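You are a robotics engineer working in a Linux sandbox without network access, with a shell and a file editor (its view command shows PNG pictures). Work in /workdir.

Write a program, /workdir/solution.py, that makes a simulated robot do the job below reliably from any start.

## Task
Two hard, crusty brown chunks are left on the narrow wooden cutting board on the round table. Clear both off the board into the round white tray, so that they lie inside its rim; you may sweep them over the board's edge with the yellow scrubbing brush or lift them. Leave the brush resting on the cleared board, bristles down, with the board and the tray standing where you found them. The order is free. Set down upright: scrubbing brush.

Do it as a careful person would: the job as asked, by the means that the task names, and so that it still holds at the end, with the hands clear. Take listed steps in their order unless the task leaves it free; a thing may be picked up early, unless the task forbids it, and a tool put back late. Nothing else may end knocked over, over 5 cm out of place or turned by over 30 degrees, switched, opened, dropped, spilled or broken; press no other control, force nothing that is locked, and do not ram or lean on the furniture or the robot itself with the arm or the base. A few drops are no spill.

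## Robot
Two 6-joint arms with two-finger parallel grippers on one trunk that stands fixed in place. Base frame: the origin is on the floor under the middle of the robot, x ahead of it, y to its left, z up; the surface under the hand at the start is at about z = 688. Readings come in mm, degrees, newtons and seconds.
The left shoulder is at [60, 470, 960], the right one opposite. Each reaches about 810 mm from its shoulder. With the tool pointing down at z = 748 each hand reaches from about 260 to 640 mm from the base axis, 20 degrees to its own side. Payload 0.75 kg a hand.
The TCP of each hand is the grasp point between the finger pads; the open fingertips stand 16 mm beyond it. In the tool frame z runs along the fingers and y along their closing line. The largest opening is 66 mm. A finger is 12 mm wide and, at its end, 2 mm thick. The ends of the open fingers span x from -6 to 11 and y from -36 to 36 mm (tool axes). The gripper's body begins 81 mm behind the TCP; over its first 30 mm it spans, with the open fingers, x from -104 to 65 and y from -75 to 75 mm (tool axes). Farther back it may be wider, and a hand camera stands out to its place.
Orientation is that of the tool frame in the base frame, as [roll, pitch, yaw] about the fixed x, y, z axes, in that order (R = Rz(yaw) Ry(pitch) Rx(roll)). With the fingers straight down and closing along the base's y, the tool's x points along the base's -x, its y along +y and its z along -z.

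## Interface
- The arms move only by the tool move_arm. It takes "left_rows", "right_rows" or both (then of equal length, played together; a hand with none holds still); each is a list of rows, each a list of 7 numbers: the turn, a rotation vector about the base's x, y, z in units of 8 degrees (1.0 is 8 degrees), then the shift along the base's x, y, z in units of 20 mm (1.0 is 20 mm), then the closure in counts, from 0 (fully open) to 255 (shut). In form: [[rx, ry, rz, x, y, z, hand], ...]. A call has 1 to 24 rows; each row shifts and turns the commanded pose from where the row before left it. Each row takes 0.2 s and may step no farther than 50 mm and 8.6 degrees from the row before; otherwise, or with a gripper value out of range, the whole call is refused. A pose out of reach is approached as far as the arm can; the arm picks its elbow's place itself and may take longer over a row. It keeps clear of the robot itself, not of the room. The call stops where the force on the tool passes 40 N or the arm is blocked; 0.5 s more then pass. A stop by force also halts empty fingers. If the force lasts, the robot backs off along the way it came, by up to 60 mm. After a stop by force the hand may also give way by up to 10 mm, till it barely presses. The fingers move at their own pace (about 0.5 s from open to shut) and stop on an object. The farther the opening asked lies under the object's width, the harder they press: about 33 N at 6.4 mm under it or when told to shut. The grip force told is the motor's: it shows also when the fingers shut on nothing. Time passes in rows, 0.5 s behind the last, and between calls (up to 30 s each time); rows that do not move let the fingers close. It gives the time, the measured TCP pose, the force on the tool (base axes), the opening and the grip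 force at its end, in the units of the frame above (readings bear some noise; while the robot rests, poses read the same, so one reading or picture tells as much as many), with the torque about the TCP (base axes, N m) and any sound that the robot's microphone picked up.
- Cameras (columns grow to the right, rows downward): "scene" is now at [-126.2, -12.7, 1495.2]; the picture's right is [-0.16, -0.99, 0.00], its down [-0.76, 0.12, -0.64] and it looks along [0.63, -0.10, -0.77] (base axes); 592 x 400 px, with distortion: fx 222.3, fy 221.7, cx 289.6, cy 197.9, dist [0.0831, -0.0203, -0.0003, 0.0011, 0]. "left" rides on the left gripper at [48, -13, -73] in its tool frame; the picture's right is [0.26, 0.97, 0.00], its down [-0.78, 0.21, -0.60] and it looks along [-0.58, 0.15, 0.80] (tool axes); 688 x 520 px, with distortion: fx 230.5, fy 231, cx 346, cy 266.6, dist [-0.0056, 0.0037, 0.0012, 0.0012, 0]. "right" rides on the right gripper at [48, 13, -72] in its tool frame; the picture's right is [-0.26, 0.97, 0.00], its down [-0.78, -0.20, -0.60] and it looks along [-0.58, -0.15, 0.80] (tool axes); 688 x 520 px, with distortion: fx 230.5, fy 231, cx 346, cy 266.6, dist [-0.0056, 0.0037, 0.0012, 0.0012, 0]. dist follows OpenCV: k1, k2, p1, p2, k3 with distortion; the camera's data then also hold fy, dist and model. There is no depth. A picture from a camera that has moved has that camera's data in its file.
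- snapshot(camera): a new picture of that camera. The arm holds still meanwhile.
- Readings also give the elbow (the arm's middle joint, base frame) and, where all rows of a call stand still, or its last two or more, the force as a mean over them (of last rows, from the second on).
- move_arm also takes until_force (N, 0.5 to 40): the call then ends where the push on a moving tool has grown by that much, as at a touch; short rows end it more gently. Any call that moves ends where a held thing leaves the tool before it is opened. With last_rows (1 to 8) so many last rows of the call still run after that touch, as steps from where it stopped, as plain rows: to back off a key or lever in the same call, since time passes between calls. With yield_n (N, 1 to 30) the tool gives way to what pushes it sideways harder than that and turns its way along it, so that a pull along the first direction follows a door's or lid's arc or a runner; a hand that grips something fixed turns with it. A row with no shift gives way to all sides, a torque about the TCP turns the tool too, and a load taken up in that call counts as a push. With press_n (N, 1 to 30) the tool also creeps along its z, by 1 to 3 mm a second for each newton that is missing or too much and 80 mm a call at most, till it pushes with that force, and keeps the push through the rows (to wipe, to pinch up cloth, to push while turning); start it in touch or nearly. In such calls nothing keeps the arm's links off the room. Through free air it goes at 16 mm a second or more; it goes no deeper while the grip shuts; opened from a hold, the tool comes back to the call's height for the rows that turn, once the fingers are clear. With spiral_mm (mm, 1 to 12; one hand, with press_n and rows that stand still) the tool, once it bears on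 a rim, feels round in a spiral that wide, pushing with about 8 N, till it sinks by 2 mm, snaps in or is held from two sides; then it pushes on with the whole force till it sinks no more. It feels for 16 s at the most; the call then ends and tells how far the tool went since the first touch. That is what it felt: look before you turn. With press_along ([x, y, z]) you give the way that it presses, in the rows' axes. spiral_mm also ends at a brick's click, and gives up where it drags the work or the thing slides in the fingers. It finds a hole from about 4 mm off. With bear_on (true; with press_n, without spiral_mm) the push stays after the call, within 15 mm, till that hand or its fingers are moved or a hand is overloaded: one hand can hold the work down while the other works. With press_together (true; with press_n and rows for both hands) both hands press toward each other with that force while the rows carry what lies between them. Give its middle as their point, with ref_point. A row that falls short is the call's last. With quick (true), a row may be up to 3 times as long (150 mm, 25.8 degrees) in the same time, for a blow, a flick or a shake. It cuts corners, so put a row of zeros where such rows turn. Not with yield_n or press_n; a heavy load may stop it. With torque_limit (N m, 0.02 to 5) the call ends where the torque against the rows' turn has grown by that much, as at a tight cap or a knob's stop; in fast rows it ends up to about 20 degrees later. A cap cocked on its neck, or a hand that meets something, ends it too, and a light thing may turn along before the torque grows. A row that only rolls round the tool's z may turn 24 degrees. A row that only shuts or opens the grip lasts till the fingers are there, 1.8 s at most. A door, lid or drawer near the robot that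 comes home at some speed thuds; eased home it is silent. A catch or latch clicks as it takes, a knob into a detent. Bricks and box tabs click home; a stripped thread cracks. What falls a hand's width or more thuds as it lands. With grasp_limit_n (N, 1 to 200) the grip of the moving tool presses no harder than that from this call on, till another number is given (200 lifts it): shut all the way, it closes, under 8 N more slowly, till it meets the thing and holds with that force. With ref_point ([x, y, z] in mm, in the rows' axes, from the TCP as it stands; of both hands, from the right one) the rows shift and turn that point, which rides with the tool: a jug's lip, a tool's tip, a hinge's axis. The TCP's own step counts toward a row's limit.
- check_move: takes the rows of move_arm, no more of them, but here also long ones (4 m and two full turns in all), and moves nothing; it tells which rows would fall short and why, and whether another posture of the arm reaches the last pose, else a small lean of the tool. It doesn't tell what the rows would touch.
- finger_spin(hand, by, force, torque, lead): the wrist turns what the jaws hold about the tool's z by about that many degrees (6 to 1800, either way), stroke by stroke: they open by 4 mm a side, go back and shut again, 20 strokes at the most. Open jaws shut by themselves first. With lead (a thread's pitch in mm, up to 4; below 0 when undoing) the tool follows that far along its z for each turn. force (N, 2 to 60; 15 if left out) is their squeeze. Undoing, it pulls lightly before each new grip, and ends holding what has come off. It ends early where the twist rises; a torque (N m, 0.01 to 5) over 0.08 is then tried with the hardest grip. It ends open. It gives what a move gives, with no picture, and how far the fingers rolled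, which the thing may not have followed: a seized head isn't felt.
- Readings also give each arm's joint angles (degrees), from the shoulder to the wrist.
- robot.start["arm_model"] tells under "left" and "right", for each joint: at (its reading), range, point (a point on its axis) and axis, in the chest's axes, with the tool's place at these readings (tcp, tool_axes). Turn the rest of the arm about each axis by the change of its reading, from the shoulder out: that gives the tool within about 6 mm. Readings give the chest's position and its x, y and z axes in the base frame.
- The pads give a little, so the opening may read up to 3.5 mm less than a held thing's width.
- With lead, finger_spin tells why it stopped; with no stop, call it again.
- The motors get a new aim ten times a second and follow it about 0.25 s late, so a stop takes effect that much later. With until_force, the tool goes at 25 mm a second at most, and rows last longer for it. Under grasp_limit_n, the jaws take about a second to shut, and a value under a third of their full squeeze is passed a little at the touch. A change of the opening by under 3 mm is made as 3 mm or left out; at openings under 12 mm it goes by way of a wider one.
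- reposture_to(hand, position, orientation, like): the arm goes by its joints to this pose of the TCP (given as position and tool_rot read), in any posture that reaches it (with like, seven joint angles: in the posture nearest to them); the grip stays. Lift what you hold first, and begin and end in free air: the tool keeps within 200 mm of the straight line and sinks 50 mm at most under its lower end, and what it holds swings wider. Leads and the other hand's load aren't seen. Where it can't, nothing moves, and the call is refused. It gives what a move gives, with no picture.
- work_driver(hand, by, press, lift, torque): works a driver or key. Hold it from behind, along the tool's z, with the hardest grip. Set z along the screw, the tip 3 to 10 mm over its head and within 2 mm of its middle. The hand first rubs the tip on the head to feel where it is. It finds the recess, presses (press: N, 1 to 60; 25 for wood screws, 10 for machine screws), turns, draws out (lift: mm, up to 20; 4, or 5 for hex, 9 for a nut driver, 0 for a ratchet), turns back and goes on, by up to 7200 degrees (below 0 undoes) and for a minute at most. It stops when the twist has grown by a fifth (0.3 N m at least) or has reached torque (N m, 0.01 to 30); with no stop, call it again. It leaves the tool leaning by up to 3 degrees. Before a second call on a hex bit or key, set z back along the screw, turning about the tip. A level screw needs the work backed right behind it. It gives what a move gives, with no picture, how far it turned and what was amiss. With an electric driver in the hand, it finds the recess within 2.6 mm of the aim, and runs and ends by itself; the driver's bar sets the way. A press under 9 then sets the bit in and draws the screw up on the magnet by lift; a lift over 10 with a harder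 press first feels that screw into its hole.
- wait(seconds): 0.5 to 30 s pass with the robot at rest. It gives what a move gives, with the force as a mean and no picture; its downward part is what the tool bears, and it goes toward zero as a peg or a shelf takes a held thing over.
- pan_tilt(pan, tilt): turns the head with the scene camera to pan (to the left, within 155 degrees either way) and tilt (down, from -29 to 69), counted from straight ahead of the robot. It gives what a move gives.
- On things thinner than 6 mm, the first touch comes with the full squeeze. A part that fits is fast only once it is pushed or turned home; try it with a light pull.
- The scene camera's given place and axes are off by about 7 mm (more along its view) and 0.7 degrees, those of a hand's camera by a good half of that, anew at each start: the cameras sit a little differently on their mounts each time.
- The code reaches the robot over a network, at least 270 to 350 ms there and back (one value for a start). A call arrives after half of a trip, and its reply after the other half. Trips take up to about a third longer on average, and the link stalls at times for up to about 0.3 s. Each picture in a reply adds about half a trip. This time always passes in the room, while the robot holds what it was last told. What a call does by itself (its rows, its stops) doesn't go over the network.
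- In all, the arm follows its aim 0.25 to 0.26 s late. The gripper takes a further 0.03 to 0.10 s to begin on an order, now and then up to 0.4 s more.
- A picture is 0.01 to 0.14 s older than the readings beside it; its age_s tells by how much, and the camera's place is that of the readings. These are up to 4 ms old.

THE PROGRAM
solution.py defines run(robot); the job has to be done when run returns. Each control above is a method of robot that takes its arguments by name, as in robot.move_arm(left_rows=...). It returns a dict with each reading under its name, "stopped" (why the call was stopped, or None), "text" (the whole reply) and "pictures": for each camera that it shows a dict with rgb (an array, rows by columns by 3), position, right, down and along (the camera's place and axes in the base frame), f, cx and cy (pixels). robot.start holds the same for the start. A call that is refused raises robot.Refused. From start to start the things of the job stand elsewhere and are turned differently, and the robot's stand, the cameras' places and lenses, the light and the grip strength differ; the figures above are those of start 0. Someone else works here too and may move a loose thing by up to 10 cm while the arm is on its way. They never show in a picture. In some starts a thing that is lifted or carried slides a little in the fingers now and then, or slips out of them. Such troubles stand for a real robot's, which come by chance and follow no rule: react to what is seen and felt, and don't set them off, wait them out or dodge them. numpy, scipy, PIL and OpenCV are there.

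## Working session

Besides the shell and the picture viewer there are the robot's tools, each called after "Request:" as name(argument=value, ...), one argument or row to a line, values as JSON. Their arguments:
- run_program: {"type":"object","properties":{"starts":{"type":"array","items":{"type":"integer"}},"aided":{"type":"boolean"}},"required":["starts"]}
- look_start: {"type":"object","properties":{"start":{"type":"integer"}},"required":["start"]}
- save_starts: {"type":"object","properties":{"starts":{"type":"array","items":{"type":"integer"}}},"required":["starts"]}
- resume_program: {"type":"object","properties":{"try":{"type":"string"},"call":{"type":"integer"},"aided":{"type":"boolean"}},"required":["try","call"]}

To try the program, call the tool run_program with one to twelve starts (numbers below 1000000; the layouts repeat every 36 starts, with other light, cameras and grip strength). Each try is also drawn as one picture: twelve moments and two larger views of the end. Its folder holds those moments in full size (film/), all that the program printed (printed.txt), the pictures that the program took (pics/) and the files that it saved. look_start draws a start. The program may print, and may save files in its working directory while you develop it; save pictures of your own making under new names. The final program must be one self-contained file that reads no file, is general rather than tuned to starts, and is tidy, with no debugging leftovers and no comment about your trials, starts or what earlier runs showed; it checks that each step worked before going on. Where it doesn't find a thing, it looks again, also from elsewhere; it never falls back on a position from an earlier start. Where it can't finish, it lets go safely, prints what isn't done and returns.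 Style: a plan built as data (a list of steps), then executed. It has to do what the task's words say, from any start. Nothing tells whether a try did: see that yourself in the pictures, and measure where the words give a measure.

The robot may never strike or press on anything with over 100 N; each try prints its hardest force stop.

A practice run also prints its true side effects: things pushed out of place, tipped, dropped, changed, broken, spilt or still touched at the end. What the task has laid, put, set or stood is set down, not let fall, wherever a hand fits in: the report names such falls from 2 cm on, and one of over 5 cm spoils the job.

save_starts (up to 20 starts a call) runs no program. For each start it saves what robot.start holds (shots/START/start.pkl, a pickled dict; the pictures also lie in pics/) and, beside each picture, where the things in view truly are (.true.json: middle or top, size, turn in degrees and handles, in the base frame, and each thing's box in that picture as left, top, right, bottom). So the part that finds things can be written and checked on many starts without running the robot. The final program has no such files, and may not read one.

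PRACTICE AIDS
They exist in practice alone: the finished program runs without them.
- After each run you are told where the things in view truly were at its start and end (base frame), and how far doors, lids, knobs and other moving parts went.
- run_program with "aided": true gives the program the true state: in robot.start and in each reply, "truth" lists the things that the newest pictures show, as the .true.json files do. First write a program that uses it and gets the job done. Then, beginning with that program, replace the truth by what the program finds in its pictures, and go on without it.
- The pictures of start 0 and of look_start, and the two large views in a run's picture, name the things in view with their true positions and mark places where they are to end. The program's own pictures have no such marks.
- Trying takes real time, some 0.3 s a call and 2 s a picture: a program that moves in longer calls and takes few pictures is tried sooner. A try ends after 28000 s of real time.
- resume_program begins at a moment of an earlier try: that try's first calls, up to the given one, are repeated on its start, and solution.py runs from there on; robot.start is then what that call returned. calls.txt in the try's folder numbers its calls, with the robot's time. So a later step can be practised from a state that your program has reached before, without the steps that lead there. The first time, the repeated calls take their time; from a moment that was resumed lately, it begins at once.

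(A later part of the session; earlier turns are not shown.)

```bash
cd /workdir; ls; wc -l core.py devtail.py; cat mk.sh; sed -n 1,400p core.py
```

```text
V0.pkl
V10.pkl
V14.pkl
V17.pkl
V19.pkl
V2.pkl
V23.pkl
V25.pkl
V6.pkl
__pycache__
all.pkl
carve.pkl
coldata.pkl
core.py
devlib.py
devtail.py
explore1.py
explore2.py
explore3.py
head.py
mk.sh
mm.py
mont.py
o1.py
o10.py
o2.py
o3.py
o4.py
o5.py
o6.py
o7.py
o8.py
o9.py
ov.py
p1.py
p2.py
pics
reg.py
runs
shots
solution.py
start0
t1.py
v
vis.py
  878 core.py
   55 devtail.py
  933 total
#!/bin/bash
cd /workdir; cat core.py devtail.py > solution.py; python3 -m py_compile solution.py
"""Lift two chunks off the cutting board into the tray, then stand the brush on the board.

The right arm does the work. Its readings are some millimetres and degrees off, so every picture of its camera is
placed by the pattern of the tablecloth, and the camera is placed on the hand by the fingertips that it sees.
Things are found by colour and fitted by their outlines. Lengths are in mm, angles in degrees.
"""
import copy
import itertools
from dataclasses import dataclass, replace

import cv2
import numpy as np
from scipy.optimize import least_squares
from scipy.spatial.transform import Rotation

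UP = np.array([0.0, 0.0, 1.0])
ROUGH_HEIGHT = 688.0  # of the table; the pictures give the true one

# The things: length, width, height. A chunk may rest on any of its faces.
CHUNK_COUNT = 2
CHUNK_SIZES = ((70, 50, 35), (70, 35, 50), (50, 35, 70))
CHUNK_GRIP_DEPTH = 8
BOARD_SIZE = (260, 100, 13)
TRAY_SIZE = (260, 260, 52)
TRAY_RADIUS, TRAY_FLOOR = 130, 6
BRUSH_SIZE = (163, 63, 84)
BRUSH_GRIP, HANDLE_WIDTH = (-3, 0, 70), 26

# The arm. A pace is the most that a row shifts and turns.
OPEN, SHUT = 0, 255
ROW_UNITS = np.repeat([8.0, 20.0], 3)
FREE_PACE, CARRY_PACE, NEAR_PACE, SLOW_PACE = (32, 7), (16, 4), (12, 4), (7, 3)

# Looking. Viewpoints are as in Job.viewpoint; a pass is a pixel size, a search range and the error scales to fit with.
VIEWPOINTS = ((9, 220, 270, -3), (-4, 190, 310, 0), (-19, 150, 250, 14))
OTHER_VIEWPOINTS = ((-12, 250, 300, -6), (3, 110, 230, 12), (15, 150, 240, 10))
MAP_PASSES = ((2.5, 55, (12, 4, 2)), (1.5, 12, (2, 1)), (1.0, 4, (0.7,)))
LOOK_PASSES = ((2.0, 30, (12, 4, 2)), (1.0, 5, (2, 1)))
SLIDING = (0, 0, 15, 20, 20, 0)  # how far a pose that is known to be level may be off: three turns, three shifts

ROUNDS = 14


# ---- Geometry


def turn(vector):
    """Rotation matrix of a rotation vector in degrees."""
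    return cv2.Rodrigues(np.radians(np.asarray(vector, float)))[0]


def turn_vector(matrix):
    return Rotation.from_matrix(matrix).as_rotvec(degrees=True)


def way(angle):
    """Level unit vector at a compass angle."""
    return turn(angle * UP)[:, 0]


def bearing(vector):
    return np.degrees(np.arctan2(vector[1], vector[0]))


def level(vector):
    return np.asarray(vector, float) * [1, 1, 0]


def wrap(angle, period=360.0):
    return (angle + period / 2) % period - period / 2


def ramp(value, start, end):
    return np.clip((value - start) / (end - start), 0, 1)


@dataclass(frozen=True)
class Pose:
    p: np.ndarray
    R: np.ndarray

    def __matmul__(self, other):
        return Pose(self.p + self.R @ other.p, self.R @ other.R)

    def inverse(self):
        return Pose(-self.R.T @ self.p, self.R.T)

    def place(self, points):
        return points @ self.R.T + self.p

    def shifted(self, shift):
        return Pose(self.p + shift, self.R)

    def changed(self, step):
        """Turned about its own origin by step[:3] and shifted by step[3:]."""
        return Pose(self.p + step[3:6], turn(step[:3]) @ self.R)

    def step_to(self, other):
        return np.r_[turn_vector(other.R @ self.R.T), other.p - self.p]

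    @property
    def yaw(self):
        return bearing(self.R[:, 0])

    @property
    def tilt(self):
        return np.degrees(np.arccos(np.clip(self.R[2, 2], -1, 1)))


class View:
    """A picture, the pose of its camera, and how much each pixel looks like each thing."""

    def __init__(self, picture):
        self.rgb = picture["rgb"]
        self.focal = np.array([picture["f"], picture["fy"]])
        self.middle = np.array([picture["cx"], picture["cy"]])
        self.dist = np.array(picture["dist"], float)
        axes = np.array([picture["right"], picture["down"], picture["along"]]).T
        self.pose = Pose(np.array(picture["position"], float), Rotation.from_matrix(axes).as_matrix())
        self.smooth = cv2.GaussianBlur(self.rgb.astype(np.float32), (0, 0), 0.8) + 3
        self.ink = np.log(self.smooth[..., 1:] + 17)
        self.hidden = np.zeros(self.rgb.shape[:2], bool)
        self.cues = {}

    def classify(self, white):
        """Colour cues from 0 to 1 (NaN where hidden); white is the tray's colour in this camera."""
        red, green, blue = cv2.split(np.log(self.smooth / white).astype(np.float32))
        redness, yellowness = red - green, green - blue
        hue = redness - 0.42 * yellowness
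        cues = {
            "chunk": ramp(hue, 0.14, 0.20) * ramp(hue, 0.42, 0.33) * ramp(yellowness, 0.2, 0.3) * ramp(green, -0.4, -0.6),
            "board": ramp(hue, 0.0, 0.05) * ramp(hue, 0.20, 0.14) * ramp(yellowness, 0.24, 0.34) * ramp(green, -0.05, -0.25),
            "brush": ramp(hue, -0.02, -0.09) * ramp(yellowness, 0.45, 0.62),
            "tray": ramp(abs(redness), 0.16, 0.10) * ramp(yellowness, 0.10, 0.05) * ramp(green, -1.2, -0.9),
            "flower": ramp(hue, 0.35, 0.45) * ramp(green, -2.2, -1.9),
            "cloth": ramp(red - blue, 0.0, 0.06) * ramp(red, -1.2, -1.0),
        }
        self.cues = {name: np.where(self.hidden, np.float32("nan"), cue) for name, cue in cues.items()}

    def depth(self, points):
        return (points - self.pose.p) @ self.pose.R[:, 2]

    def project(self, points):
        local = (points - self.pose.p) @ self.pose.R
        depth = np.maximum(local[..., 2], 1e-3)
        x, y = np.clip(local[..., 0] / depth, -9, 9), np.clip(local[..., 1] / depth, -9, 9)
        k1, k2, p1, p2, _ = self.dist
        r2 = np.minimum(x * x + y * y, 4.0)
        gain = 1 + r2 * (k1 + r2 * k2)
        bent = [x * gain + 2 * p1 * x * y + p2 * (r2 + 2 * x * x), y * gain + p1 * (r2 + 2 * y * y) + 2 * p2 * x * y]
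        return np.stack(bent, -1) * self.focal + self.middle

    def sample(self, image, points, outside=np.nan):
        return sample(image, self.project(points), outside)


def sample(image, pixels, outside=np.nan):
    pixels = pixels.astype(np.float32)
    return cv2.remap(image, pixels[..., 0], pixels[..., 1], cv2.INTER_LINEAR, borderValue=(outside,) * 4)


def level_grid(middle, half, step):
    offsets = np.arange(-half, half + step / 2, step)
    x, y = np.meshgrid(offsets, offsets)
    return np.dstack([x, y, 0 * x]) + middle


def softened(errors, scale):
    """Residuals whose squares sum to a Cauchy cost."""
    size = np.linalg.norm(errors, axis=1, keepdims=True) + 1e-9
    return (errors / size * np.sqrt(np.log1p((size / scale) ** 2))).ravel()


# ---- Placing the cameras by the pattern of the tablecloth

def match_cloth(first, second, middle, step, reach, half=10):
    """Patches of cloth seen in both views: rays of the first, pixels of the second."""
    grid = level_grid(middle, 340, step)
    one, two = (cv2.GaussianBlur(view.sample(view.ink, grid, 0), (0, 0), 0.8) for view in (first, second))
    cloth, flower = (np.nan_to_num(first.sample(first.cues[name], grid)) for name in ("cloth", "flower"))
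    usable = (cv2.blur(cloth, (2 * half + 1,) * 2) > 0.9) & (cv2.blur(flower, (4 * half,) * 2) > 0.03)
    span = int(reach / step)
    edge = half + span
    mask = np.pad(usable[edge:-edge, edge:-edge], edge).astype(np.uint8)
    corners = cv2.goodFeaturesToTrack(one[..., 1].copy(), 400, 0.01, 0.8 * half, mask=mask, blockSize=9)
    here, there = [], []
    for u, v in [] if corners is None else corners[:, 0].astype(int):
        patch = one[v - half:v + half + 1, u - half:u + half + 1]
        fit = cv2.matchTemplate(two[v - edge:v + edge + 1, u - edge:u + edge + 1], patch, cv2.TM_CCOEFF_NORMED)
        _, best, _, (i, j) = cv2.minMaxLoc(fit)
        if best > 0.8 and 0 < min(i, j) and max(i, j) < 2 * span:
            shift = [i - span + summit(*fit[j, i - 1:i + 2]), j - span + summit(*fit[j - 1:j + 2, i]), 0]
            here.append(grid[v, u])
            there.append(grid[v, u] + step * np.array(shift))
    rays = (np.reshape(here, (-1, 3)) - first.pose.p) @ first.pose.R
    return first, second, rays, second.project(np.reshape(there, (-1, 3)))


def summit(before, at, after):
    """Where the parabola through three even samples peaks."""
    return (before - after) / (2 * (before + after - 2 * at) - 1e-9)


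def align_views(doubts, pairs, middle, height_doubt, passes):
    """Move the views in doubts (view: degrees, mm) till each pair agrees on the cloth.

    Returns the cloth's height and the number of patches that agree.
    """
    views = list(doubts)
    guesses = [view.pose for view in views]
    spread = np.r_[np.repeat([doubts[view] for view in views], 3), height_doubt]

    def errors(x):
        steps = x * spread
        for i, view in enumerate(views):
            view.pose = guesses[i].changed(steps[6 * i:6 * i + 6])
        found = []
        for first, second, rays, pixels in matches:
            rays = rays @ first.pose.R.T
            points = first.pose.p + rays * (middle[2] + steps[-1] - first.pose.p[2]) / rays[:, 2:]
            found.append(second.project(points) - pixels)
        return np.vstack(found)

    x = np.zeros(len(spread))
    for step, reach, scales in passes:
        plane = middle + x[-1] * height_doubt * UP
        matches = [match_cloth(first, second, plane, step, reach) for first, second in pairs]
        for scale in scales:
            x = least_squares(lambda x: np.r_[softened(errors(x), scale), x], x, max_nfev=25).x
        agreeing = int(np.sum(np.linalg.norm(errors(x), axis=1) < 1.2))
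    return middle[2] + x[-1] * height_doubt, agreeing


# ---- Fitting shapes to the pictures

def outline(view, parts, pose):
    """Points on the outline of a shape made of convex parts: in its own frame, as pixels, and outward normals."""
    if min(view.depth(pose.place(part)).min() for part in parts) < 10:
        return np.zeros((0, 3)), np.zeros((0, 2)), np.zeros((0, 2))
    flats = [view.project(pose.place(part)).astype(np.float32) for part in parts]
    hulls = [cv2.convexHull(flat, returnPoints=False)[:, 0] for flat in flats]
    points, pixels, normals = [], [], []
    for k, (part, flat, hull) in enumerate(zip(parts, flats, hulls)):
        others = [flats[m][hulls[m]] for m in range(len(parts)) if m != k]
        along = np.roll(flat[hull], -1, axis=0) - flat[hull]
        lengths = np.linalg.norm(along, axis=1) + 1e-6
        ends = np.cumsum(lengths)
        marks = np.arange(1.0, ends[-1], max(4.0, ends[-1] / 150))
        side = np.searchsorted(ends, marks)
        left = ((ends[side] - marks) / lengths[side])[:, None]
        on_edge = left * part[hull[side]] + (1 - left) * part[np.roll(hull, -1)[side]]
        seen = view.project(pose.place(on_edge))
        free = [all(cv2.pointPolygonTest(other, tuple(pixel), True) < 0.5 for other in others) for pixel in seen]
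        points.append(on_edge[free])
        pixels.append(seen[free])
        normals.append((along[side, ::-1] * [1, -1] / lengths[side, None])[free])
    return np.vstack(points), np.vstack(pixels), np.vstack(normals)


def find_edges(view, cue, parts, pose, reach):
    """Where the cue ends, within reach (pixels) across the outline. Also counts the outline points in sight."""
    points, pixels, normals = outline(view, parts, pose)
    if not len(points):
        return view, points, normals, pixels, 0
    width = 3 if reach < 8 else 5
    offsets = np.arange(-reach - width, reach + width) + 0.5
    profile = sample(view.cues[cue], pixels[:, None] + normals[:, None] * offsets[:, None])
    means = np.lib.stride_tricks.sliding_window_view(profile, width, axis=1).mean(axis=2)
    drop = means[:, :-width] - means[:, width:]
    in_sight = np.isfinite(drop[:, reach])
    drop = np.nan_to_num(drop)
    best = 1 + np.argmax((drop * (1 - 0.3 * np.linspace(-1, 1, 2 * reach + 1) ** 2))[:, 1:-1], axis=1)
    rows = np.arange(len(best))
    offset = best - reach + np.clip(summit(*(drop[rows, best + k] for k in (-1, 0, 1))), -0.5, 0.5)
    good = in_sight & (drop[rows, best] > 0.4)
    return view, points[good], normals[good], (pixels + normals * offset[:, None])[good], int(in_sight.sum())


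def fit_shape(views, cue, parts, guess, doubt, reaches):
    """Fit a shape to its outlines. Returns its pose and the share of the outline that the pictures bear out."""
    def errors(x):
        pose = guess.changed(x * doubt)
        return np.concatenate([np.sum((view.project(pose.place(points)) - found) * normals, axis=1)
                               for view, points, normals, found, _ in edges])

    x = np.zeros(6)
    for reach in reaches:
        edges = [find_edges(view, cue, parts, guess.changed(x * doubt), reach) for view in views]
        x = least_squares(lambda x: np.r_[softened(errors(x)[:, None], reach / 3), x], x, max_nfev=12).x
    return guess.changed(x * doubt), np.sum(abs(errors(x)) < 2.5) / max(30, sum(edge[-1] for edge in edges))


def rounded_box(size, radius):
    signs = np.array(list(itertools.product((-1, 1), repeat=3)))
    inner = np.array(size) / 2 - radius
    return np.vstack([signs * (inner + radius * axis) for axis in np.eye(3)])


def circle(radius, height):
    return np.array([radius * way(angle) + height * UP for angle in range(0, 360, 10)])


def brush_shape():
    """The plate that holds the bristles, and the handle above it; the pointed end lies along +x."""
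    edge = [(-76, 16), (-70, 20), (36, 30), (52, 27), (68, 16), (79, 3)]
    plate = [(x, side * y, z) for x, y in edge for side in (-1, 1) for z in (26, 36)]
    arch = [(-73, 36), (-73, 62), (-66, 76), (-54, 82), (24, 84), (40, 79), (52, 62), (60, 36)]
    handle = [(x * pull, side * y, z - drop) for x, z in arch for side in (-1, 1)
              for y, pull, drop in ((7, 1.0, 0), (13, 0.92, 7))]
    return [np.array(plate, float), np.array(handle, float)]


def finger_shape(length):
    """The last millimetres of the two open fingers, in the tool's frame."""
    return [np.array([(x, side * y, 16 - back) for back in (0, length)
                      for x in (-1 - 0.183 * back, 8.5 + 0.233 * back) for y in (33, 35 + back / 3)])
            for side in (-1, 1)]


@dataclass(eq=False)
class Thing:
    """Its pose has the origin in the middle of the underside and x along the length."""
    kind: str
    size: tuple
    pose: Pose
    support: float = 0.0

    @property
    def parts(self):
        if self.kind == "brush":
            return brush_shape()
        if self.kind == "tray":
            return [np.vstack([circle(TRAY_RADIUS, self.size[2]), circle(TRAY_RADIUS - 8, 4)])]
        return [rounded_box(self.size, 4 if self.kind == "chunk" else 1.5) + self.size[2] / 2 * UP]

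    @property
    def middle(self):
        return self.pose.place(self.size[2] / 2 * UP)

    def corners(self, pose=None, grow=(0, 0)):
        """The corners of the underside, with margins along the length and the width."""
        half = np.r_[np.array(self.size[:2]) / 2 + grow, 0]
        return (pose or self.pose).place(half * [[1, 1, 0], [-1, 1, 0], [-1, -1, 0], [1, -1, 0]])

    def covers(self, point, margin=0.0):
        """Whether the point lies over this thing, at least margin inside its edge."""
        local = self.pose.inverse().place(point)[:2]
        if self.kind == "tray":
            return np.linalg.norm(local) < TRAY_RADIUS - margin
        return bool(np.all(abs(local) < np.array(self.size[:2]) / 2 - margin))

    def refitted(self, views, doubt, reaches=(14, 8, 4, 4)):
        pose, support = fit_shape(views, self.kind, self.parts, self.pose, doubt, reaches)
        return replace(self, pose=pose, support=support)


def overlap(first, second):
    """Whether two convex footprints overlap."""
    return cv2.intersectConvexConvex(*(np.float32(corners[:, :2]) for corners in (first, second)))[0] > 1


def evidence(views, kinds, grid):
    """How much the points of a level grid look like these kinds of thing, over the views that show them."""
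    layers = np.array([view.sample(sum(view.cues[kind] for kind in kinds), grid) for view in views])
    return np.float32(np.nansum(layers, axis=0) / np.maximum(np.isfinite(layers).sum(axis=0), 1))


def best_places(image, grid, length, width, count):
    """The level poses at which a rectangle (with no width: a disc) covers the most evidence and leaves none round it."""
    step = grid[0, 1, 0] - grid[0, 0, 0]
    local = level_grid(np.zeros(3), step * round((length / 2 + 25) / step), step)
    yaws = range(0, 180, 10) if width else [0]
    scores = []
    for yaw in yaws:
        x, y = abs(local @ way(yaw)), abs(local @ way(yaw + 90))
        outside = np.maximum(x - length / 2, y - width / 2) if width else np.hypot(x, y) - length / 2
        inner, ring = outside < 0, (outside > 5) & (outside < 17)
        scores.append(cv2.filter2D(image, -1, inner / inner.sum() - 0.6 * ring / ring.sum()))
    best, which = np.max(scores, axis=0), np.argmax(scores, axis=0)
    places = []
    while len(places) < count and best.max() > 0.25:
        at = np.unravel_index(best.argmax(), best.shape)
        places.append(Pose(grid[at], turn(yaws[which[at]] * UP)))
        best[np.linalg.norm(grid - grid[at], axis=2) < 38] = 0
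    return places


def spot_tray(view):
    """Roughly where a pale disc stands among the cloth's flowers, with no knowledge of the light; or None."""
    grid = level_grid(np.array([500, 0, ROUGH_HEIGHT + 40]), 600, 6)
    red, green, blue = cv2.split(np.log(view.sample(view.smooth, grid, 3)))
    pale = np.float32((abs(red - blue) < 0.32) & (green > np.log(95)))
    flower = np.float32((red - green > 0.5) & (red - blue > 0.95) & (red > np.log(80)))
    radius = np.linalg.norm(level_grid(np.zeros(3), 252, 6), axis=2)
    inner, ring = radius < TRAY_RADIUS - 10, (radius > TRAY_RADIUS + 15) & (radius < 250)
    disc = cv2.filter2D(pale - flower, -1, inner / inner.sum())
    score = disc + 2 * np.minimum(cv2.filter2D(flower, -1, ring / ring.sum()), 0.12)
    return level(grid.reshape(-1, 3)[score.argmax()]) if score.max() > 0.95 else None
```

```bash
cd /workdir; sed -n 400,880p core.py
```

```text
def tray_colour(views, place):
    """The colour of the tray's inside in these views, leaving out what is hidden or burnt out."""
    grid = level_grid(level(place) + (ROUGH_HEIGHT + 45) * UP, 75, 3)
    colours = np.vstack([view.sample(np.where(view.hidden[..., None], 0, view.smooth), grid, 0).reshape(-1, 3)
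                         for view in views])
    colours = colours[colours.min(axis=1) > 0.6 * np.percentile(colours.min(axis=1), 80)]
    usable = colours[colours.max(axis=1) <= max(250, np.percentile(colours.max(axis=1), 3))]
    return np.median(usable / usable[:, 1:2], axis=0) * np.median(colours[:, 1])


# ---- The arm

class Trouble(Exception):
    """A step did not work."""


def tool_axes(heading, lean=0.0, cant=0.0):
    """Fingers down and closing across the heading; their tips lean towards the heading and cant to its left."""
    return turn(heading * UP) @ turn([cant, 0, 0]) @ turn([0, -lean, 0]) @ np.diag([-1.0, 1.0, -1.0])


class Hand:
    """One arm. Its methods take true poses; error is the step from the pose that it reads to the true one."""

    def __init__(self, robot, side):
        self.robot, self.side = robot, side
        self.reading = robot.start
        self.aim = self.read
        self.error = np.zeros(6)
        self.closure = OPEN
        model = robot.start["arm_model"][side]
        shoulder, elbow, wrist = (np.array(model["point"][joint]) for joint in (1, 3, 5))
        self.shoulder = np.array(robot.start["chest position"]) + shoulder @ np.array(robot.start["chest axes"])
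        self.arm_length = np.linalg.norm(elbow - shoulder) + np.linalg.norm(wrist - elbow)
        self.hand_length = np.linalg.norm(model["tcp"] - wrist)

    @property
    def read(self):
        angles = Rotation.from_euler("xyz", self.reading[self.side + "_tool_rot"], degrees=True)
        return Pose(np.array(self.reading[self.side + "_position"], float), angles.as_matrix())

    @property
    def pose(self):
        return self.read.changed(self.error)

    @property
    def gap(self):
        return self.reading[self.side + "_finger_gap"]

    def outward(self, point):
        return bearing(point - self.shoulder)

    def slack(self, pose):
        """How much farther the wrist could stretch at this pose."""
        pose = pose.changed(-self.error)
        return self.arm_length - np.linalg.norm(pose.p - self.hand_length * pose.R[:, 2] - self.shoulder)

    def rows(self, start, goals, pace):
        rows = []
        for goal in goals:
            goal = goal.changed(-self.error)
            step = start.step_to(goal)
            count = max(1, int(np.ceil(max(np.linalg.norm(step[3:]) / pace[0], np.linalg.norm(step[:3]) / pace[1]))))
            rows += [[*map(float, step / count / ROW_UNITS), self.closure]] * count
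            start = goal
        return rows

    def can_follow(self, goals):
        rows = self.rows(self.aim, goals, (1000, 180))
        return "short" not in self.robot.check_move(**{self.side + "_rows": rows})["text"]

    def play(self, rows, **options):
        """Run rows, and tell why they were stopped, if they were."""
        for first in range(0, len(rows), 24):
            batch = rows[first:first + 24]
            self.reading = self.robot.move_arm(**{self.side + "_rows": batch}, **options)
            for row in batch:
                self.aim = self.aim.changed(np.array(row[:6]) * ROW_UNITS)
            if self.reading["stopped"] or "out of reach" in self.reading["text"]:
                self.aim = self.read
                return self.reading["stopped"] or "out of reach"
        return None

    def move(self, *goals, pace=FREE_PACE):
        """Shift the command by what is missing, so that the sag of the soft joints is made up for."""
        stopped = self.play(self.rows(self.read, goals, pace))
        if stopped:
            raise Trouble(f"the {self.side} arm was stopped ({stopped})")

    def settle(self, goal, tolerance, pace=FREE_PACE, tries=4):
        """Move till the tool is within the tolerance (along, across and above its heading), and tell if it is."""
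        axes = turn(bearing(goal.R[:, 1]) * UP - 90 * UP)
        for _ in range(tries):
            self.move(goal, pace=pace)
            step = self.pose.step_to(goal)
            if np.all(abs(step[3:] @ axes) < tolerance) and np.linalg.norm(step[:3]) < 3:
                return True
        return False

    def grip(self, closure):
        self.closure = closure
        self.play([[0, 0, 0, 0, 0, 0, closure]] * 3)


# ---- What stands where

class Table:
    """The cloth as a map, and the things on it."""

    def __init__(self, robot, hand):
        self.robot, self.hand = robot, hand
        self.given_mount = hand.read.inverse() @ View(robot.start["pictures"][hand.side]).pose
        self.mount = self.fingers = self.white = None
        self.scene = self.scene_white = self.middle = None
        self.maps = []
        self.tray = self.board = self.brush = None
        self.chunks = []

    def picture(self, camera):
        return View(self.robot.snapshot(camera=camera)["pictures"][camera])

    def find_roughly(self):
        """Find the tray with the head's camera, turning the head where that is needed."""
        for head in (None, (0, 55), (-25, 50), (25, 50), (0, 40)):
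            if head:
                self.robot.pan_tilt(pan=head[0], tilt=head[1])
            self.scene = self.picture("scene")
            place = spot_tray(self.scene)
            if place is not None:
                self.middle = place + ROUGH_HEIGHT * UP
                self.scene_white = tray_colour([self.scene], place)
                self.scene.classify(self.scene_white)
                return
        raise Trouble("the table with the tray is not in sight")

    def find_mount(self, views):
        """Place the camera on the hand by the fingertips, which stay dark in all the views."""
        view = copy.copy(views[0])
        view.pose = self.given_mount
        light = np.max([each.smooth.max(axis=2) for each in views], axis=0)
        dark = np.median(view.sample(light, np.array([[part.mean(axis=0) for part in finger_shape(80)]])))
        view.cues = {"finger": ramp(light, 1.9 * dark + 12, 1.2 * dark + 4)}
        tool, support = fit_shape([view], "finger", finger_shape(30), Pose(np.zeros(3), np.eye(3)),
                                  (0.4, 0.4, 0.4, 9, 9, 9), (35, 25, 14, 8, 4, 4))
        if support < 0.5:
            raise Trouble("the fingertips do not show clearly")
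        self.mount = view.pose = tool.inverse() @ self.given_mount
        mask = np.zeros(light.shape, np.uint8)
        for part in finger_shape(75):
            cv2.fillConvexPoly(mask, cv2.convexHull(view.project(part).astype(np.int32)), 1)
        self.fingers = cv2.dilate(mask, np.ones((7, 7))) > 0

    def make_map(self, views):
        """Fit the hand's views and the head's to one another on the cloth."""
        self.find_mount(views)
        for view in views:
            view.pose = view.pose @ self.given_mount.inverse() @ self.mount
            view.hidden = self.fingers
        self.white = tray_colour(views, self.middle)
        for view in views:
            view.classify(self.white)
        read = views[-1].pose @ self.mount.inverse()
        doubts = {self.scene: (0.7, 7), **{view: (3, 6) for view in views}}
        pairs = [(second, first) for first, second in itertools.combinations(doubts, 2)]
        height, agreeing = align_views(doubts, pairs, self.middle, 30, MAP_PASSES)
        if agreeing < 150:
            raise Trouble("the pictures do not agree on the tablecloth")
        self.middle[2], self.maps = height, views
        self.hand.error = read.step_to(views[-1].pose @ self.mount.inverse())

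    def look(self):
        """A picture of the hand's camera, placed on the map; this also corrects the hand's pose."""
        view = self.picture(self.hand.side)
        read = view.pose @ self.given_mount.inverse()
        view.pose = guess = read.changed(self.hand.error) @ self.mount
        view.hidden = self.fingers
        view.classify(self.white)
        _, agreeing = align_views({view: (2, 4)}, [(view, each) for each in self.maps], self.middle, 0, LOOK_PASSES)
        if agreeing < 40:
            view.pose = guess
        self.hand.error = read.step_to(view.pose @ self.mount.inverse())
        return view

    def look_from_head(self):
        view = self.picture("scene")
        view.pose = self.scene.pose
        view.classify(self.scene_white)
        return view

    def floor(self, point):
        """The height of what a thing at this point stands on."""
        if self.tray and self.tray.covers(point):
            return self.middle[2] + TRAY_FLOOR
        if self.board and self.board.covers(point):
            return self.middle[2] + BOARD_SIZE[2]
        return self.middle[2]

    def guesses(self, views, kinds, height, length, width, count):
        grid = level_grid(self.middle + height * UP, 360, 3)
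        places = best_places(evidence(views, kinds, grid), grid, length, width, count)
        return [place.shifted(-height * UP) for place in places]

    def find_tray(self, views):
        fits = [Thing("tray", TRAY_SIZE, pose).refitted(views, (0, 0, 0, 20, 20, 0))
                for pose in self.guesses(views, ["tray"], 45, 2 * TRAY_RADIUS, None, 1)]
        return best_of(fits, 0.4)

    def find_board(self, views):
        fits = [Thing("board", BOARD_SIZE, pose).refitted(views, SLIDING)
                for pose in self.guesses(views, ["board", "chunk", "brush"], 13, *BOARD_SIZE[:2], 2)]
        return best_of(fits, 0.45)

    def find_brush(self, views):
        fits = [Thing("brush", BRUSH_SIZE, self.standing(pose.changed([0, 0, flip, 0, 0, 0]))).refitted(views, SLIDING)
                for pose in self.guesses(views, ["brush"], 50, 150, 45, 2) for flip in (0, 180)]
        return best_of(fits, 0.55)

    def find_chunks(self, views):
        chunks = []
        for pose in self.guesses(views, ["chunk"], 40, *CHUNK_SIZES[0][:2], 4):
            chunk = best_of([Thing("chunk", size, self.standing(pose)).refitted(views, SLIDING)
                             for size in CHUNK_SIZES], 0.55)
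            if chunk and all(np.linalg.norm(chunk.middle - other.middle) > 30 for other in chunks):
                chunks.append(chunk)
        return sorted(chunks, key=lambda chunk: -chunk.support)[:CHUNK_COUNT]

    def standing(self, pose):
        return Pose(level(pose.p) + self.floor(pose.p) * UP, pose.R)

    def find_all(self, views):
        """Find everything anew in these views, and name what was not found."""
        self.tray, self.board = self.find_tray(views), self.find_board(views)
        self.brush, self.chunks = self.find_brush(views), self.find_chunks(views)
        found = {"the tray": self.tray, "the board": self.board, "the brush": self.brush,
                 "a chunk": len(self.chunks) == CHUNK_COUNT}
        return [name for name in found if not found[name]]

    def in_tray(self, chunk):
        return (all(self.tray.covers(corner, 6) for corner in chunk.corners())
                and chunk.pose.p[2] < self.middle[2] + TRAY_FLOOR + 12)

    def on_board(self, brush):
        body = brush.corners(grow=(-8, -8))
        return brush.pose.tilt < 8 and all(self.board.covers(corner) for corner in body)


def best_of(things, least_support):
    return max((thing for thing in things if thing.support > least_support), key=lambda t: t.support, default=None)


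# ---- The job

class Job:
    """The steps. Each one checks its result and raises Trouble where that is not as it should be."""

    def __init__(self, robot):
        self.left, self.hand = Hand(robot, "left"), Hand(robot, "right")
        self.table = Table(robot, self.hand)
        self.grip = self.goal = self.held = None

    def make_room(self):
        """Draw both hands back, out of the head's view of the table."""
        for hand in (self.left, self.hand):
            heading = hand.outward(hand.pose.p)
            hand.move(Pose(hand.shoulder + 230 * way(heading) + 100 * UP, tool_axes(heading)))

    def viewpoint(self, swing, short, height, lean):
        """A pose above the table: swung about the shoulder from the tray, and short of the tray's distance."""
        hand, middle = self.hand, self.table.middle
        heading = hand.outward(middle) + swing
        distance = np.linalg.norm(level(middle - hand.shoulder)) - short
        pose = Pose(level(hand.shoulder) + distance * way(heading) + (middle[2] + height) * UP, tool_axes(heading, lean))
        return pose.shifted(min(0, hand.slack(pose) - 50) * way(heading))

    def tour(self, viewpoints, look):
        views = []
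        for viewpoint in viewpoints:
            self.hand.move(self.viewpoint(*viewpoint))
            views.append(look())
        return views

    def survey(self):
        """Find all things, looking again from elsewhere for any that is missing."""
        table = self.table
        if table.maps:
            views = self.tour(VIEWPOINTS, table.look)
        else:
            self.make_room()
            table.find_roughly()
            views = self.tour(VIEWPOINTS, lambda: table.picture(self.hand.side))
            table.make_map(views)
        missing = table.find_all(views)
        if missing:
            missing = table.find_all(self.tour(OTHER_VIEWPOINTS, table.look) + views[-1:])
        if missing:
            raise Trouble("not found: " + ", ".join(missing))

    def grips(self, thing):
        """Ways to hold a thing, as poses of the tool in its frame, the most upright first."""
        if thing.kind == "brush":
            point, cants = np.array(BRUSH_GRIP, float), (0, 8, -8, 15, -15, 22, -22)
        else:
            point, cants = (thing.size[2] - CHUNK_GRIP_DEPTH) * UP, (0,)
        options = sorted(itertools.product(range(4, 33, 3), cants), key=lambda option: option[0] + 3 * abs(option[1]))
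        return [Pose(point, tool_axes(heading, lean, cant)) for lean, cant in options for heading in (0, 180)]

    def tray_goals(self, chunk, grip):
        """Free places in the tray for a chunk held by this grip; beside the middle, to leave room for the other."""
        table, tray = self.table, self.table.tray
        outward = self.hand.outward(tray.pose.p)
        axes = turn((outward - bearing(grip.R[:, 1]) + 90) * UP)
        side = np.sign(wrap(self.hand.outward(chunk.pose.p) - outward)) or 1
        others = [other.corners() for other in table.chunks if other is not chunk]
        spots = [(back, across) for across in (45, -45, 55, -55, 25, -25, 0) for back in (20, 35)]
        goals = [Pose(tray.pose.p + TRAY_FLOOR * UP - back * way(outward) + side * across * way(outward + 90), axes)
                 for back, across in spots]
        return [goal for goal in goals if not any(overlap(chunk.corners(goal, (12, 30)), other) for other in others)]

    def board_goals(self, thing):
        """The middle of the board, lengthwise either way round; the way that keeps nearer to the tray's curve first."""
        board = self.table.board
        goals = [Pose(board.pose.p + BOARD_SIZE[2] * UP, turn((board.pose.yaw + flip) * UP)) for flip in (0, 180)]
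        tray = self.table.tray.pose.p
        swing = wrap(bearing(board.pose.p - tray) - bearing(thing.pose.p - tray))
        return sorted(goals, key=lambda goal: abs(wrap(goal.yaw - thing.pose.yaw - swing)))

    def route(self, thing, goal):
        """Poses of a thing on its way to above the goal: over the tray's rim to go in, else low and round the tray."""
        table, start = self.table, thing.pose
        rim = table.tray.pose.p[2] + TRAY_SIZE[2]
        crosses_rim = table.tray.covers(goal.p) or table.tray.covers(start.p)
        height = rim + 22 if crosses_rim else table.middle[2] + BOARD_SIZE[2] + 26
        poses = [Pose(level(start.p) + height * UP, start.R)]
        count = 1 if crosses_rim else 1 + int(np.linalg.norm(level(goal.p - start.p)) // 80)
        for share in np.arange(1, count + 1) / count:
            pose = start.changed(share * start.step_to(goal))
            pose = Pose(level(pose.p) + height * UP, pose.R)
            away = way(bearing(pose.p - table.tray.pose.p))
            while share < 1 and self.distance_to_tray(thing, pose) < 22:
                pose = pose.shifted(4 * away)
            poses.append(pose)
        return poses

    def distance_to_tray(self, thing, pose):
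        local = abs(pose.inverse().place(self.table.tray.pose.p)[:2])
        return np.linalg.norm(np.maximum(local - np.array(thing.size[:2]) / 2, 0)) - TRAY_RADIUS

    def choose_grip(self, thing):
        """Choose a grip and a goal such that the arm reaches the whole way with a bent elbow."""
        hand = self.hand
        for slack in (36, 26, 16):
            for grip in self.grips(thing):
                grasp = thing.pose @ grip
                if hand.slack(grasp) < slack or abs(wrap(bearing(grasp.R[:, 1]) - 90 - hand.outward(grasp.p))) > 135:
                    continue
                goals = self.tray_goals(thing, grip) if thing.kind == "chunk" else self.board_goals(thing)
                goals = [goal for goal in goals if hand.slack(goal @ grip) > slack]
                for goal in goals[:2]:
                    way_there = [pose @ grip for pose in self.route(thing, goal)]
                    path = [self.hover(grasp), grasp.shifted(-8 * UP), *way_there, (goal @ grip).shifted(-12 * UP)]
                    if hand.can_follow(path):
                        self.grip, self.goal = grip, goal
                        return
        raise Trouble(f"no grip takes the {thing.kind} to its place")

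    @staticmethod
    def hover(grasp):
        return grasp.shifted(70 * UP - 35 * grasp.R[:, 2])

    def recheck(self, thing):
        """Look at the thing from where the hand is and bring its pose up to date."""
        seen = thing.refitted([self.table.look()], SLIDING, (20, 10, 5, 4))
        step = thing.pose.step_to(seen.pose)
        if seen.support < 0.5 or np.linalg.norm(step[3:]) > 15 or abs(step[2]) > 15:
            raise Trouble(f"the {thing.kind} is no longer where it was")
        thing.pose = seen.pose

    def approach(self, thing):
        """Bring the open fingertips to just above the thing, by sight."""
        hand = self.hand
        hover = self.hover(thing.pose @ self.grip)
        top = max(hand.pose.p[2], hover.p[2] + 20)
        hand.move(hand.pose.shifted((top - hand.pose.p[2]) * UP), hover.shifted(20 * UP), hover)
        self.recheck(thing)
        for height in (55, 40):
            hand.settle((thing.pose @ self.grip).shifted(height * UP), (8, 2.5, 6), NEAR_PACE, tries=2)
            self.recheck(thing)
        if not hand.settle((thing.pose @ self.grip).shifted(34 * UP), (7, 2.0, 4), NEAR_PACE):
            raise Trouble(f"the hand does not settle above the {thing.kind}")

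    def take(self, thing):
        hand = self.hand
        grasp = thing.pose @ self.grip
        hand.move(grasp, pace=SLOW_PACE)
        if 2.5 < hand.pose.p[2] - grasp.p[2] < 14:
            hand.move(grasp, pace=SLOW_PACE)
        if hand.pose.p[2] - grasp.p[2] > 6:
            raise Trouble(f"the fingers do not get down round the {thing.kind}")
        self.recheck(thing)
        hand.grip(SHUT)
        self.held = thing
        self.check_hold()
        self.grip = thing.pose.inverse() @ hand.pose
        self.grip = Pose(self.grip.p * [1, 0, 1], self.grip.R)

    def check_hold(self):
        width = HANDLE_WIDTH if self.held.kind == "brush" else self.held.size[1]
        if not width - 9 < self.hand.gap < width + 6:
            kind, self.held = self.held.kind, None
            raise Trouble(f"the {kind} is not held rightly (opening {self.hand.gap:.0f} mm)")

    def carry(self, thing):
        for pose in self.route(thing, self.goal):
            self.hand.settle(pose @ self.grip, (10, 10, 6), CARRY_PACE, tries=3)
            self.check_hold()

    def set_down(self, thing):
        """Lower the thing till it bears on what is under it, open, and draw the hand up."""
        hand = self.hand
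        self.table.look()
        release = self.goal @ self.grip
        hand.settle(release.shifted(25 * UP), (5, 4, 8), NEAR_PACE, tries=3)
        hand.move(release.shifted(12 * UP), pace=SLOW_PACE)
        self.check_hold()
        self.lower(release.p[2] - 14)
        thing.pose = self.table.standing(hand.pose @ self.grip.inverse())
        hand.grip(OPEN)
        self.held = None
        hand.move(hand.pose.shifted(45 * UP), pace=NEAR_PACE)
        hand.move(self.hover(release))

    def lower(self, lowest):
        """Go down in small steps till the hand no longer follows."""
        hand = self.hand
        while hand.pose.p[2] > lowest:
            before = hand.pose.p[2]
            hand.move(hand.pose.shifted(-6 * UP), pace=SLOW_PACE)
            if before - hand.pose.p[2] < 2.5:
                return

    def let_go(self):
        """Set down whatever is held, open, and rise clear of the table."""
        hand = self.hand
        if self.held and hand.gap > 10:
            self.lower(self.table.middle[2] + 15)
        self.held = None
        hand.grip(OPEN)
        if self.table.maps:
            hand.move(hand.pose.shifted(max(0, self.table.middle[2] + 170 - hand.pose.p[2]) * UP), pace=NEAR_PACE)

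    def misplaced(self):
        table = self.table
        chunks = [chunk for chunk in table.chunks if not table.in_tray(chunk)]
        return chunks + ([] if table.on_board(table.brush) else [table.brush])


def build_plan(job):
    """The steps that are still needed, as (action, arguments); the last one looks at the result."""
    handling = (job.choose_grip, job.approach, job.take, job.carry, job.set_down)
    return [(action, (thing,)) for thing in job.misplaced() for action in handling] + [(job.survey, ())]


def run(robot):
    job = Job(robot)
    plan = [(job.survey, ())]
    for _ in range(ROUNDS):
        try:
            for action, arguments in plan:
                action(*arguments)
        except Trouble as trouble:
            print("Trouble:", trouble)
            plan = [(job.let_go, ()), (job.survey, ())]
            continue
        if not job.misplaced():
            print("Done: both chunks lie in the tray and the brush stands on the board.")
            return
        plan = build_plan(job)
    print("Not done")
```

```bash
cd /workdir; cat devtail.py; cat t1.py; cat vis.py; cat mm.py; ls runs; nproc
```

```text
# ---- development recorder
import pickle, time, traceback
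_LOG = open("dev.txt", "w")
_REC = []
def _log(*a):
    print(*a, file=_LOG, flush=True)
def _d(t):
    return f"{t.kind}{t.size} p{t.pose.p.round(1)} yaw {t.pose.yaw:.1f} tilt {t.pose.tilt:.0f} s {t.support:.2f}" if t else "None"
def _wrap(cls, name, after=None, before=None):
    f = getattr(cls, name)
    def g(self, *a, **k):
        if before: before(self, *a, **k)
        r = f(self, *a, **k)
        if after: after(self, r, *a, **k)
        return r
    setattr(cls, name, g)
def _play(s, r, rows, **k):
    R = s.reading
    _log(f"   play#{_N[0]} {len(rows)} t{R['clock']} true{s.pose.p.round(1)} read-aim{(s.read.p - s.aim.p).round(1)} F{R[s.side + '_wrist_force']} gap{s.gap} q{[round(x) for x in R[s.side + '_joint angles']]} {r or ''} {[l for l in R['text'].splitlines() if 'sound' in l or 'thud' in l or 'heard' in l] or ''}")
_wrap(Hand, "play", _play)
_wrap(Table, "look", lambda s, r: (_log("   look err", s.hand.error.round(1), "n", _AG[-1]), _REC.append((_N[0], r.pose.p, r.pose.R))))
_wrap(Table, "make_map", lambda s, r, v: (_log("   map", s.middle.round(1), _AG[-1], s.hand.error.round(1), s.mount.p.round(1), s.white.round())))
_wrap(Table, "find_all", lambda s, r, v: _log("   found\n      " + "\n      ".join(_d(t) for t in [s.tray, s.board, s.brush, *s.chunks]), r))
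_wrap(Thing, "refitted", lambda s, r, v, *a, **k: _log("   refit", _d(r), s.pose.step_to(r.pose).round(1)) if len(v) == 1 else None)
_AG = []
_av = align_views
def align_views(*a):
    r = _av(*a); _AG.append(r[1]); return r
for _n in [n for n in ("survey", "choose_grip", "approach", "take", "carry", "set_down", "let_go", "check_place", "aim_again", "lift", "nudge", "stand_up") if hasattr(Job, n)]:
    _wrap(Job, _n, before=lambda s, *a, _n=_n: _log("==", _n, _d(a[0]) if a else ""))
_wrap(Job, "choose_grip", lambda s, r, t: _log("   grip", s.grip.R[:, 2].round(2), "tilt", round(180 - s.grip.tilt), "goal", s.goal.p.round(), round(s.goal.yaw), "slack", round(s.hand.slack(t.pose @ s.grip)), round(s.hand.slack(s.goal @ s.grip))))
_N = [0]
class _Robot:
    def __init__(s, r):
        s._r = r; s.start = r.start; s.Refused = r.Refused; s.calls = [("start", {}, r.start)]
    def __getattr__(s, n):
        f = getattr(s._r, n)
        def g(**k):
            _N[0] += 1; r = f(**k); s.calls.append((n, k, r))
            if n == "check_move" and "short" in r["text"]: _log("   check:", r["text"][:130])
            return r
        return g
_run = run
_print = print
def print(*a, **k):
    if "file" not in k: _log("!!", *a)
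    _print(*a, **k)
def run(robot):
    r = _Robot(robot)
    try:
        _run(r)
    finally:
        pickle.dump(r.calls, open("calls.pkl", "wb"))
from core import *
import pickle,glob,json,time
for f in sorted(glob.glob('shots/*/start.pkl')):
    r=pickle.load(open(f,'rb')); v=View(r['pictures']['scene']); p=spot_tray(v)
    T=json.load(open(f.replace('start.pkl','pics/000_scene.true.json')))['things']; tr=[t for t in T if t['name']=='round tray'][0]['centre']
    print(f.split('/')[1],None if p is None else (p[:2]-tr[:2]).round(),end='; ')
print()
OUT=pickle.load(open('all.pkl','rb'))
class H: pass
for s,(V,z,b,sc,T,tags,ns) in OUT.items():
    t=Table.__new__(Table); t.tray=t.board=None; tr=[x for x in T if x['name']=='round tray'][0]['centre']; t.middle=np.r_[tr[:2],z]
    t0=time.time(); m=t.find_all(V[1:4]); 
    br=[x for x in T if x['name']=='scrubbing brush'][0]; bo=[x for x in T if x['name']=='fruit board'][0]
    off=t.board.pose.p[:2]-bo['centre'][:2]
    print(s,m,round(time.time()-t0,1),[round(x.support,2) if x else None for x in[t.tray,t.board,t.brush,*t.chunks]],'tray',(t.tray.pose.p[:2]-tr[:2]-off).round(),'brush',t.brush and ((t.brush.pose.p[:2]-br['centre'][:2]-off).round(),round(wrap(t.brush.pose.yaw-br['yaw']),1)),[(c.size,round(c.pose.yaw)) for c in t.chunks])
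import numpy as np, cv2, pickle, json
from scipy.spatial.transform import Rotation as Rot
def camRT(p):
    R=np.array([p['right'],p['down'],p['along']],float); u,s,v=np.linalg.svd(R); return u@v,np.array(p['position'],float)
def K(p): return np.array([[p['f'],0,p['cx']],[0,p['fy'],p['cy']],[0,0,1.]])
def proj(p,P,RT=None):
    R,t=RT or camRT(p); Q=(np.asarray(P,float)-t)@R.T
    Q[:,2]=np.maximum(Q[:,2],5)
    return cv2.projectPoints(Q,np.zeros(3),np.zeros(3),K(p),np.array(p['dist'],float))[0][:,0]
def box(c,size,yaw):
    a=np.radians(yaw);R=np.array([[np.cos(a),-np.sin(a),0],[np.sin(a),np.cos(a),0],[0,0,1]])
    V=np.array([[x,y,z] for x in(-.5,.5) for y in(-.5,.5) for z in(-.5,.5)])*size@R.T+c
    return [np.linspace(V[i],V[j],8) for i in range(8) for j in range(i) if bin(i^j).count('1')==1]
def circ(c,r,z):
    a=np.linspace(0,2*np.pi,60); return np.c_[c[0]+r*np.cos(a),c[1]+r*np.sin(a),a*0+z]
def draw(im,p,L,col,RT=None,sc=1):
    for l in L:
        q=proj(p,l,RT); cv2.polylines(im,[np.clip(((q+.5)*sc-.5)*16,-1e6,1e6).astype(np.int32)],False,col,1,cv2.LINE_AA,4)
def truthlines(T):
    L=[]
    for t in T:
        if t['name'] in('panela block','fruit board','scrubbing brush'): L+=box(np.array(t['centre']),np.array(t['size']),t['yaw'])
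        if t['name']=='round tray': L.append(circ(t['centre'],129,752))
    return L
def save(f,im): cv2.imwrite(f,im[...,::-1])
def grid(ims,cols):
    h=max(i.shape[0] for i in ims);w=max(i.shape[1] for i in ims)
    M=np.zeros((-(-len(ims)//cols)*h,cols*w,3),np.uint8)
    for k,i in enumerate(ims): M[k//cols*h:k//cols*h+i.shape[0],k%cols*w:k%cols*w+i.shape[1]]=i
    return M
import sys
from PIL import Image,ImageDraw
out=sys.argv[1]; cols=int(sys.argv[2]); sc=float(sys.argv[3]); fs=sys.argv[4:]
ims=[Image.open(f).convert('RGB') for f in fs]
w=int(max(i.width for i in ims)*sc); h=int(max(i.height for i in ims)*sc)
M=Image.new('RGB',(cols*w,-(-len(ims)//cols)*h))
for k,(f,im) in enumerate(zip(fs,ims)):
    im=im.resize((int(im.width*sc),int(im.height*sc)),Image.BICUBIC)
    ImageDraw.Draw(im).text((4,4),f.split('/')[-1],fill='cyan'); M.paste(im,(k%cols*w,k//cols*h))
M.save(out)
003_start0
004_start10
004_start14
004_start17
004_start19
004_start2
004_start23
004_start25
004_start6
005_start0
2
```

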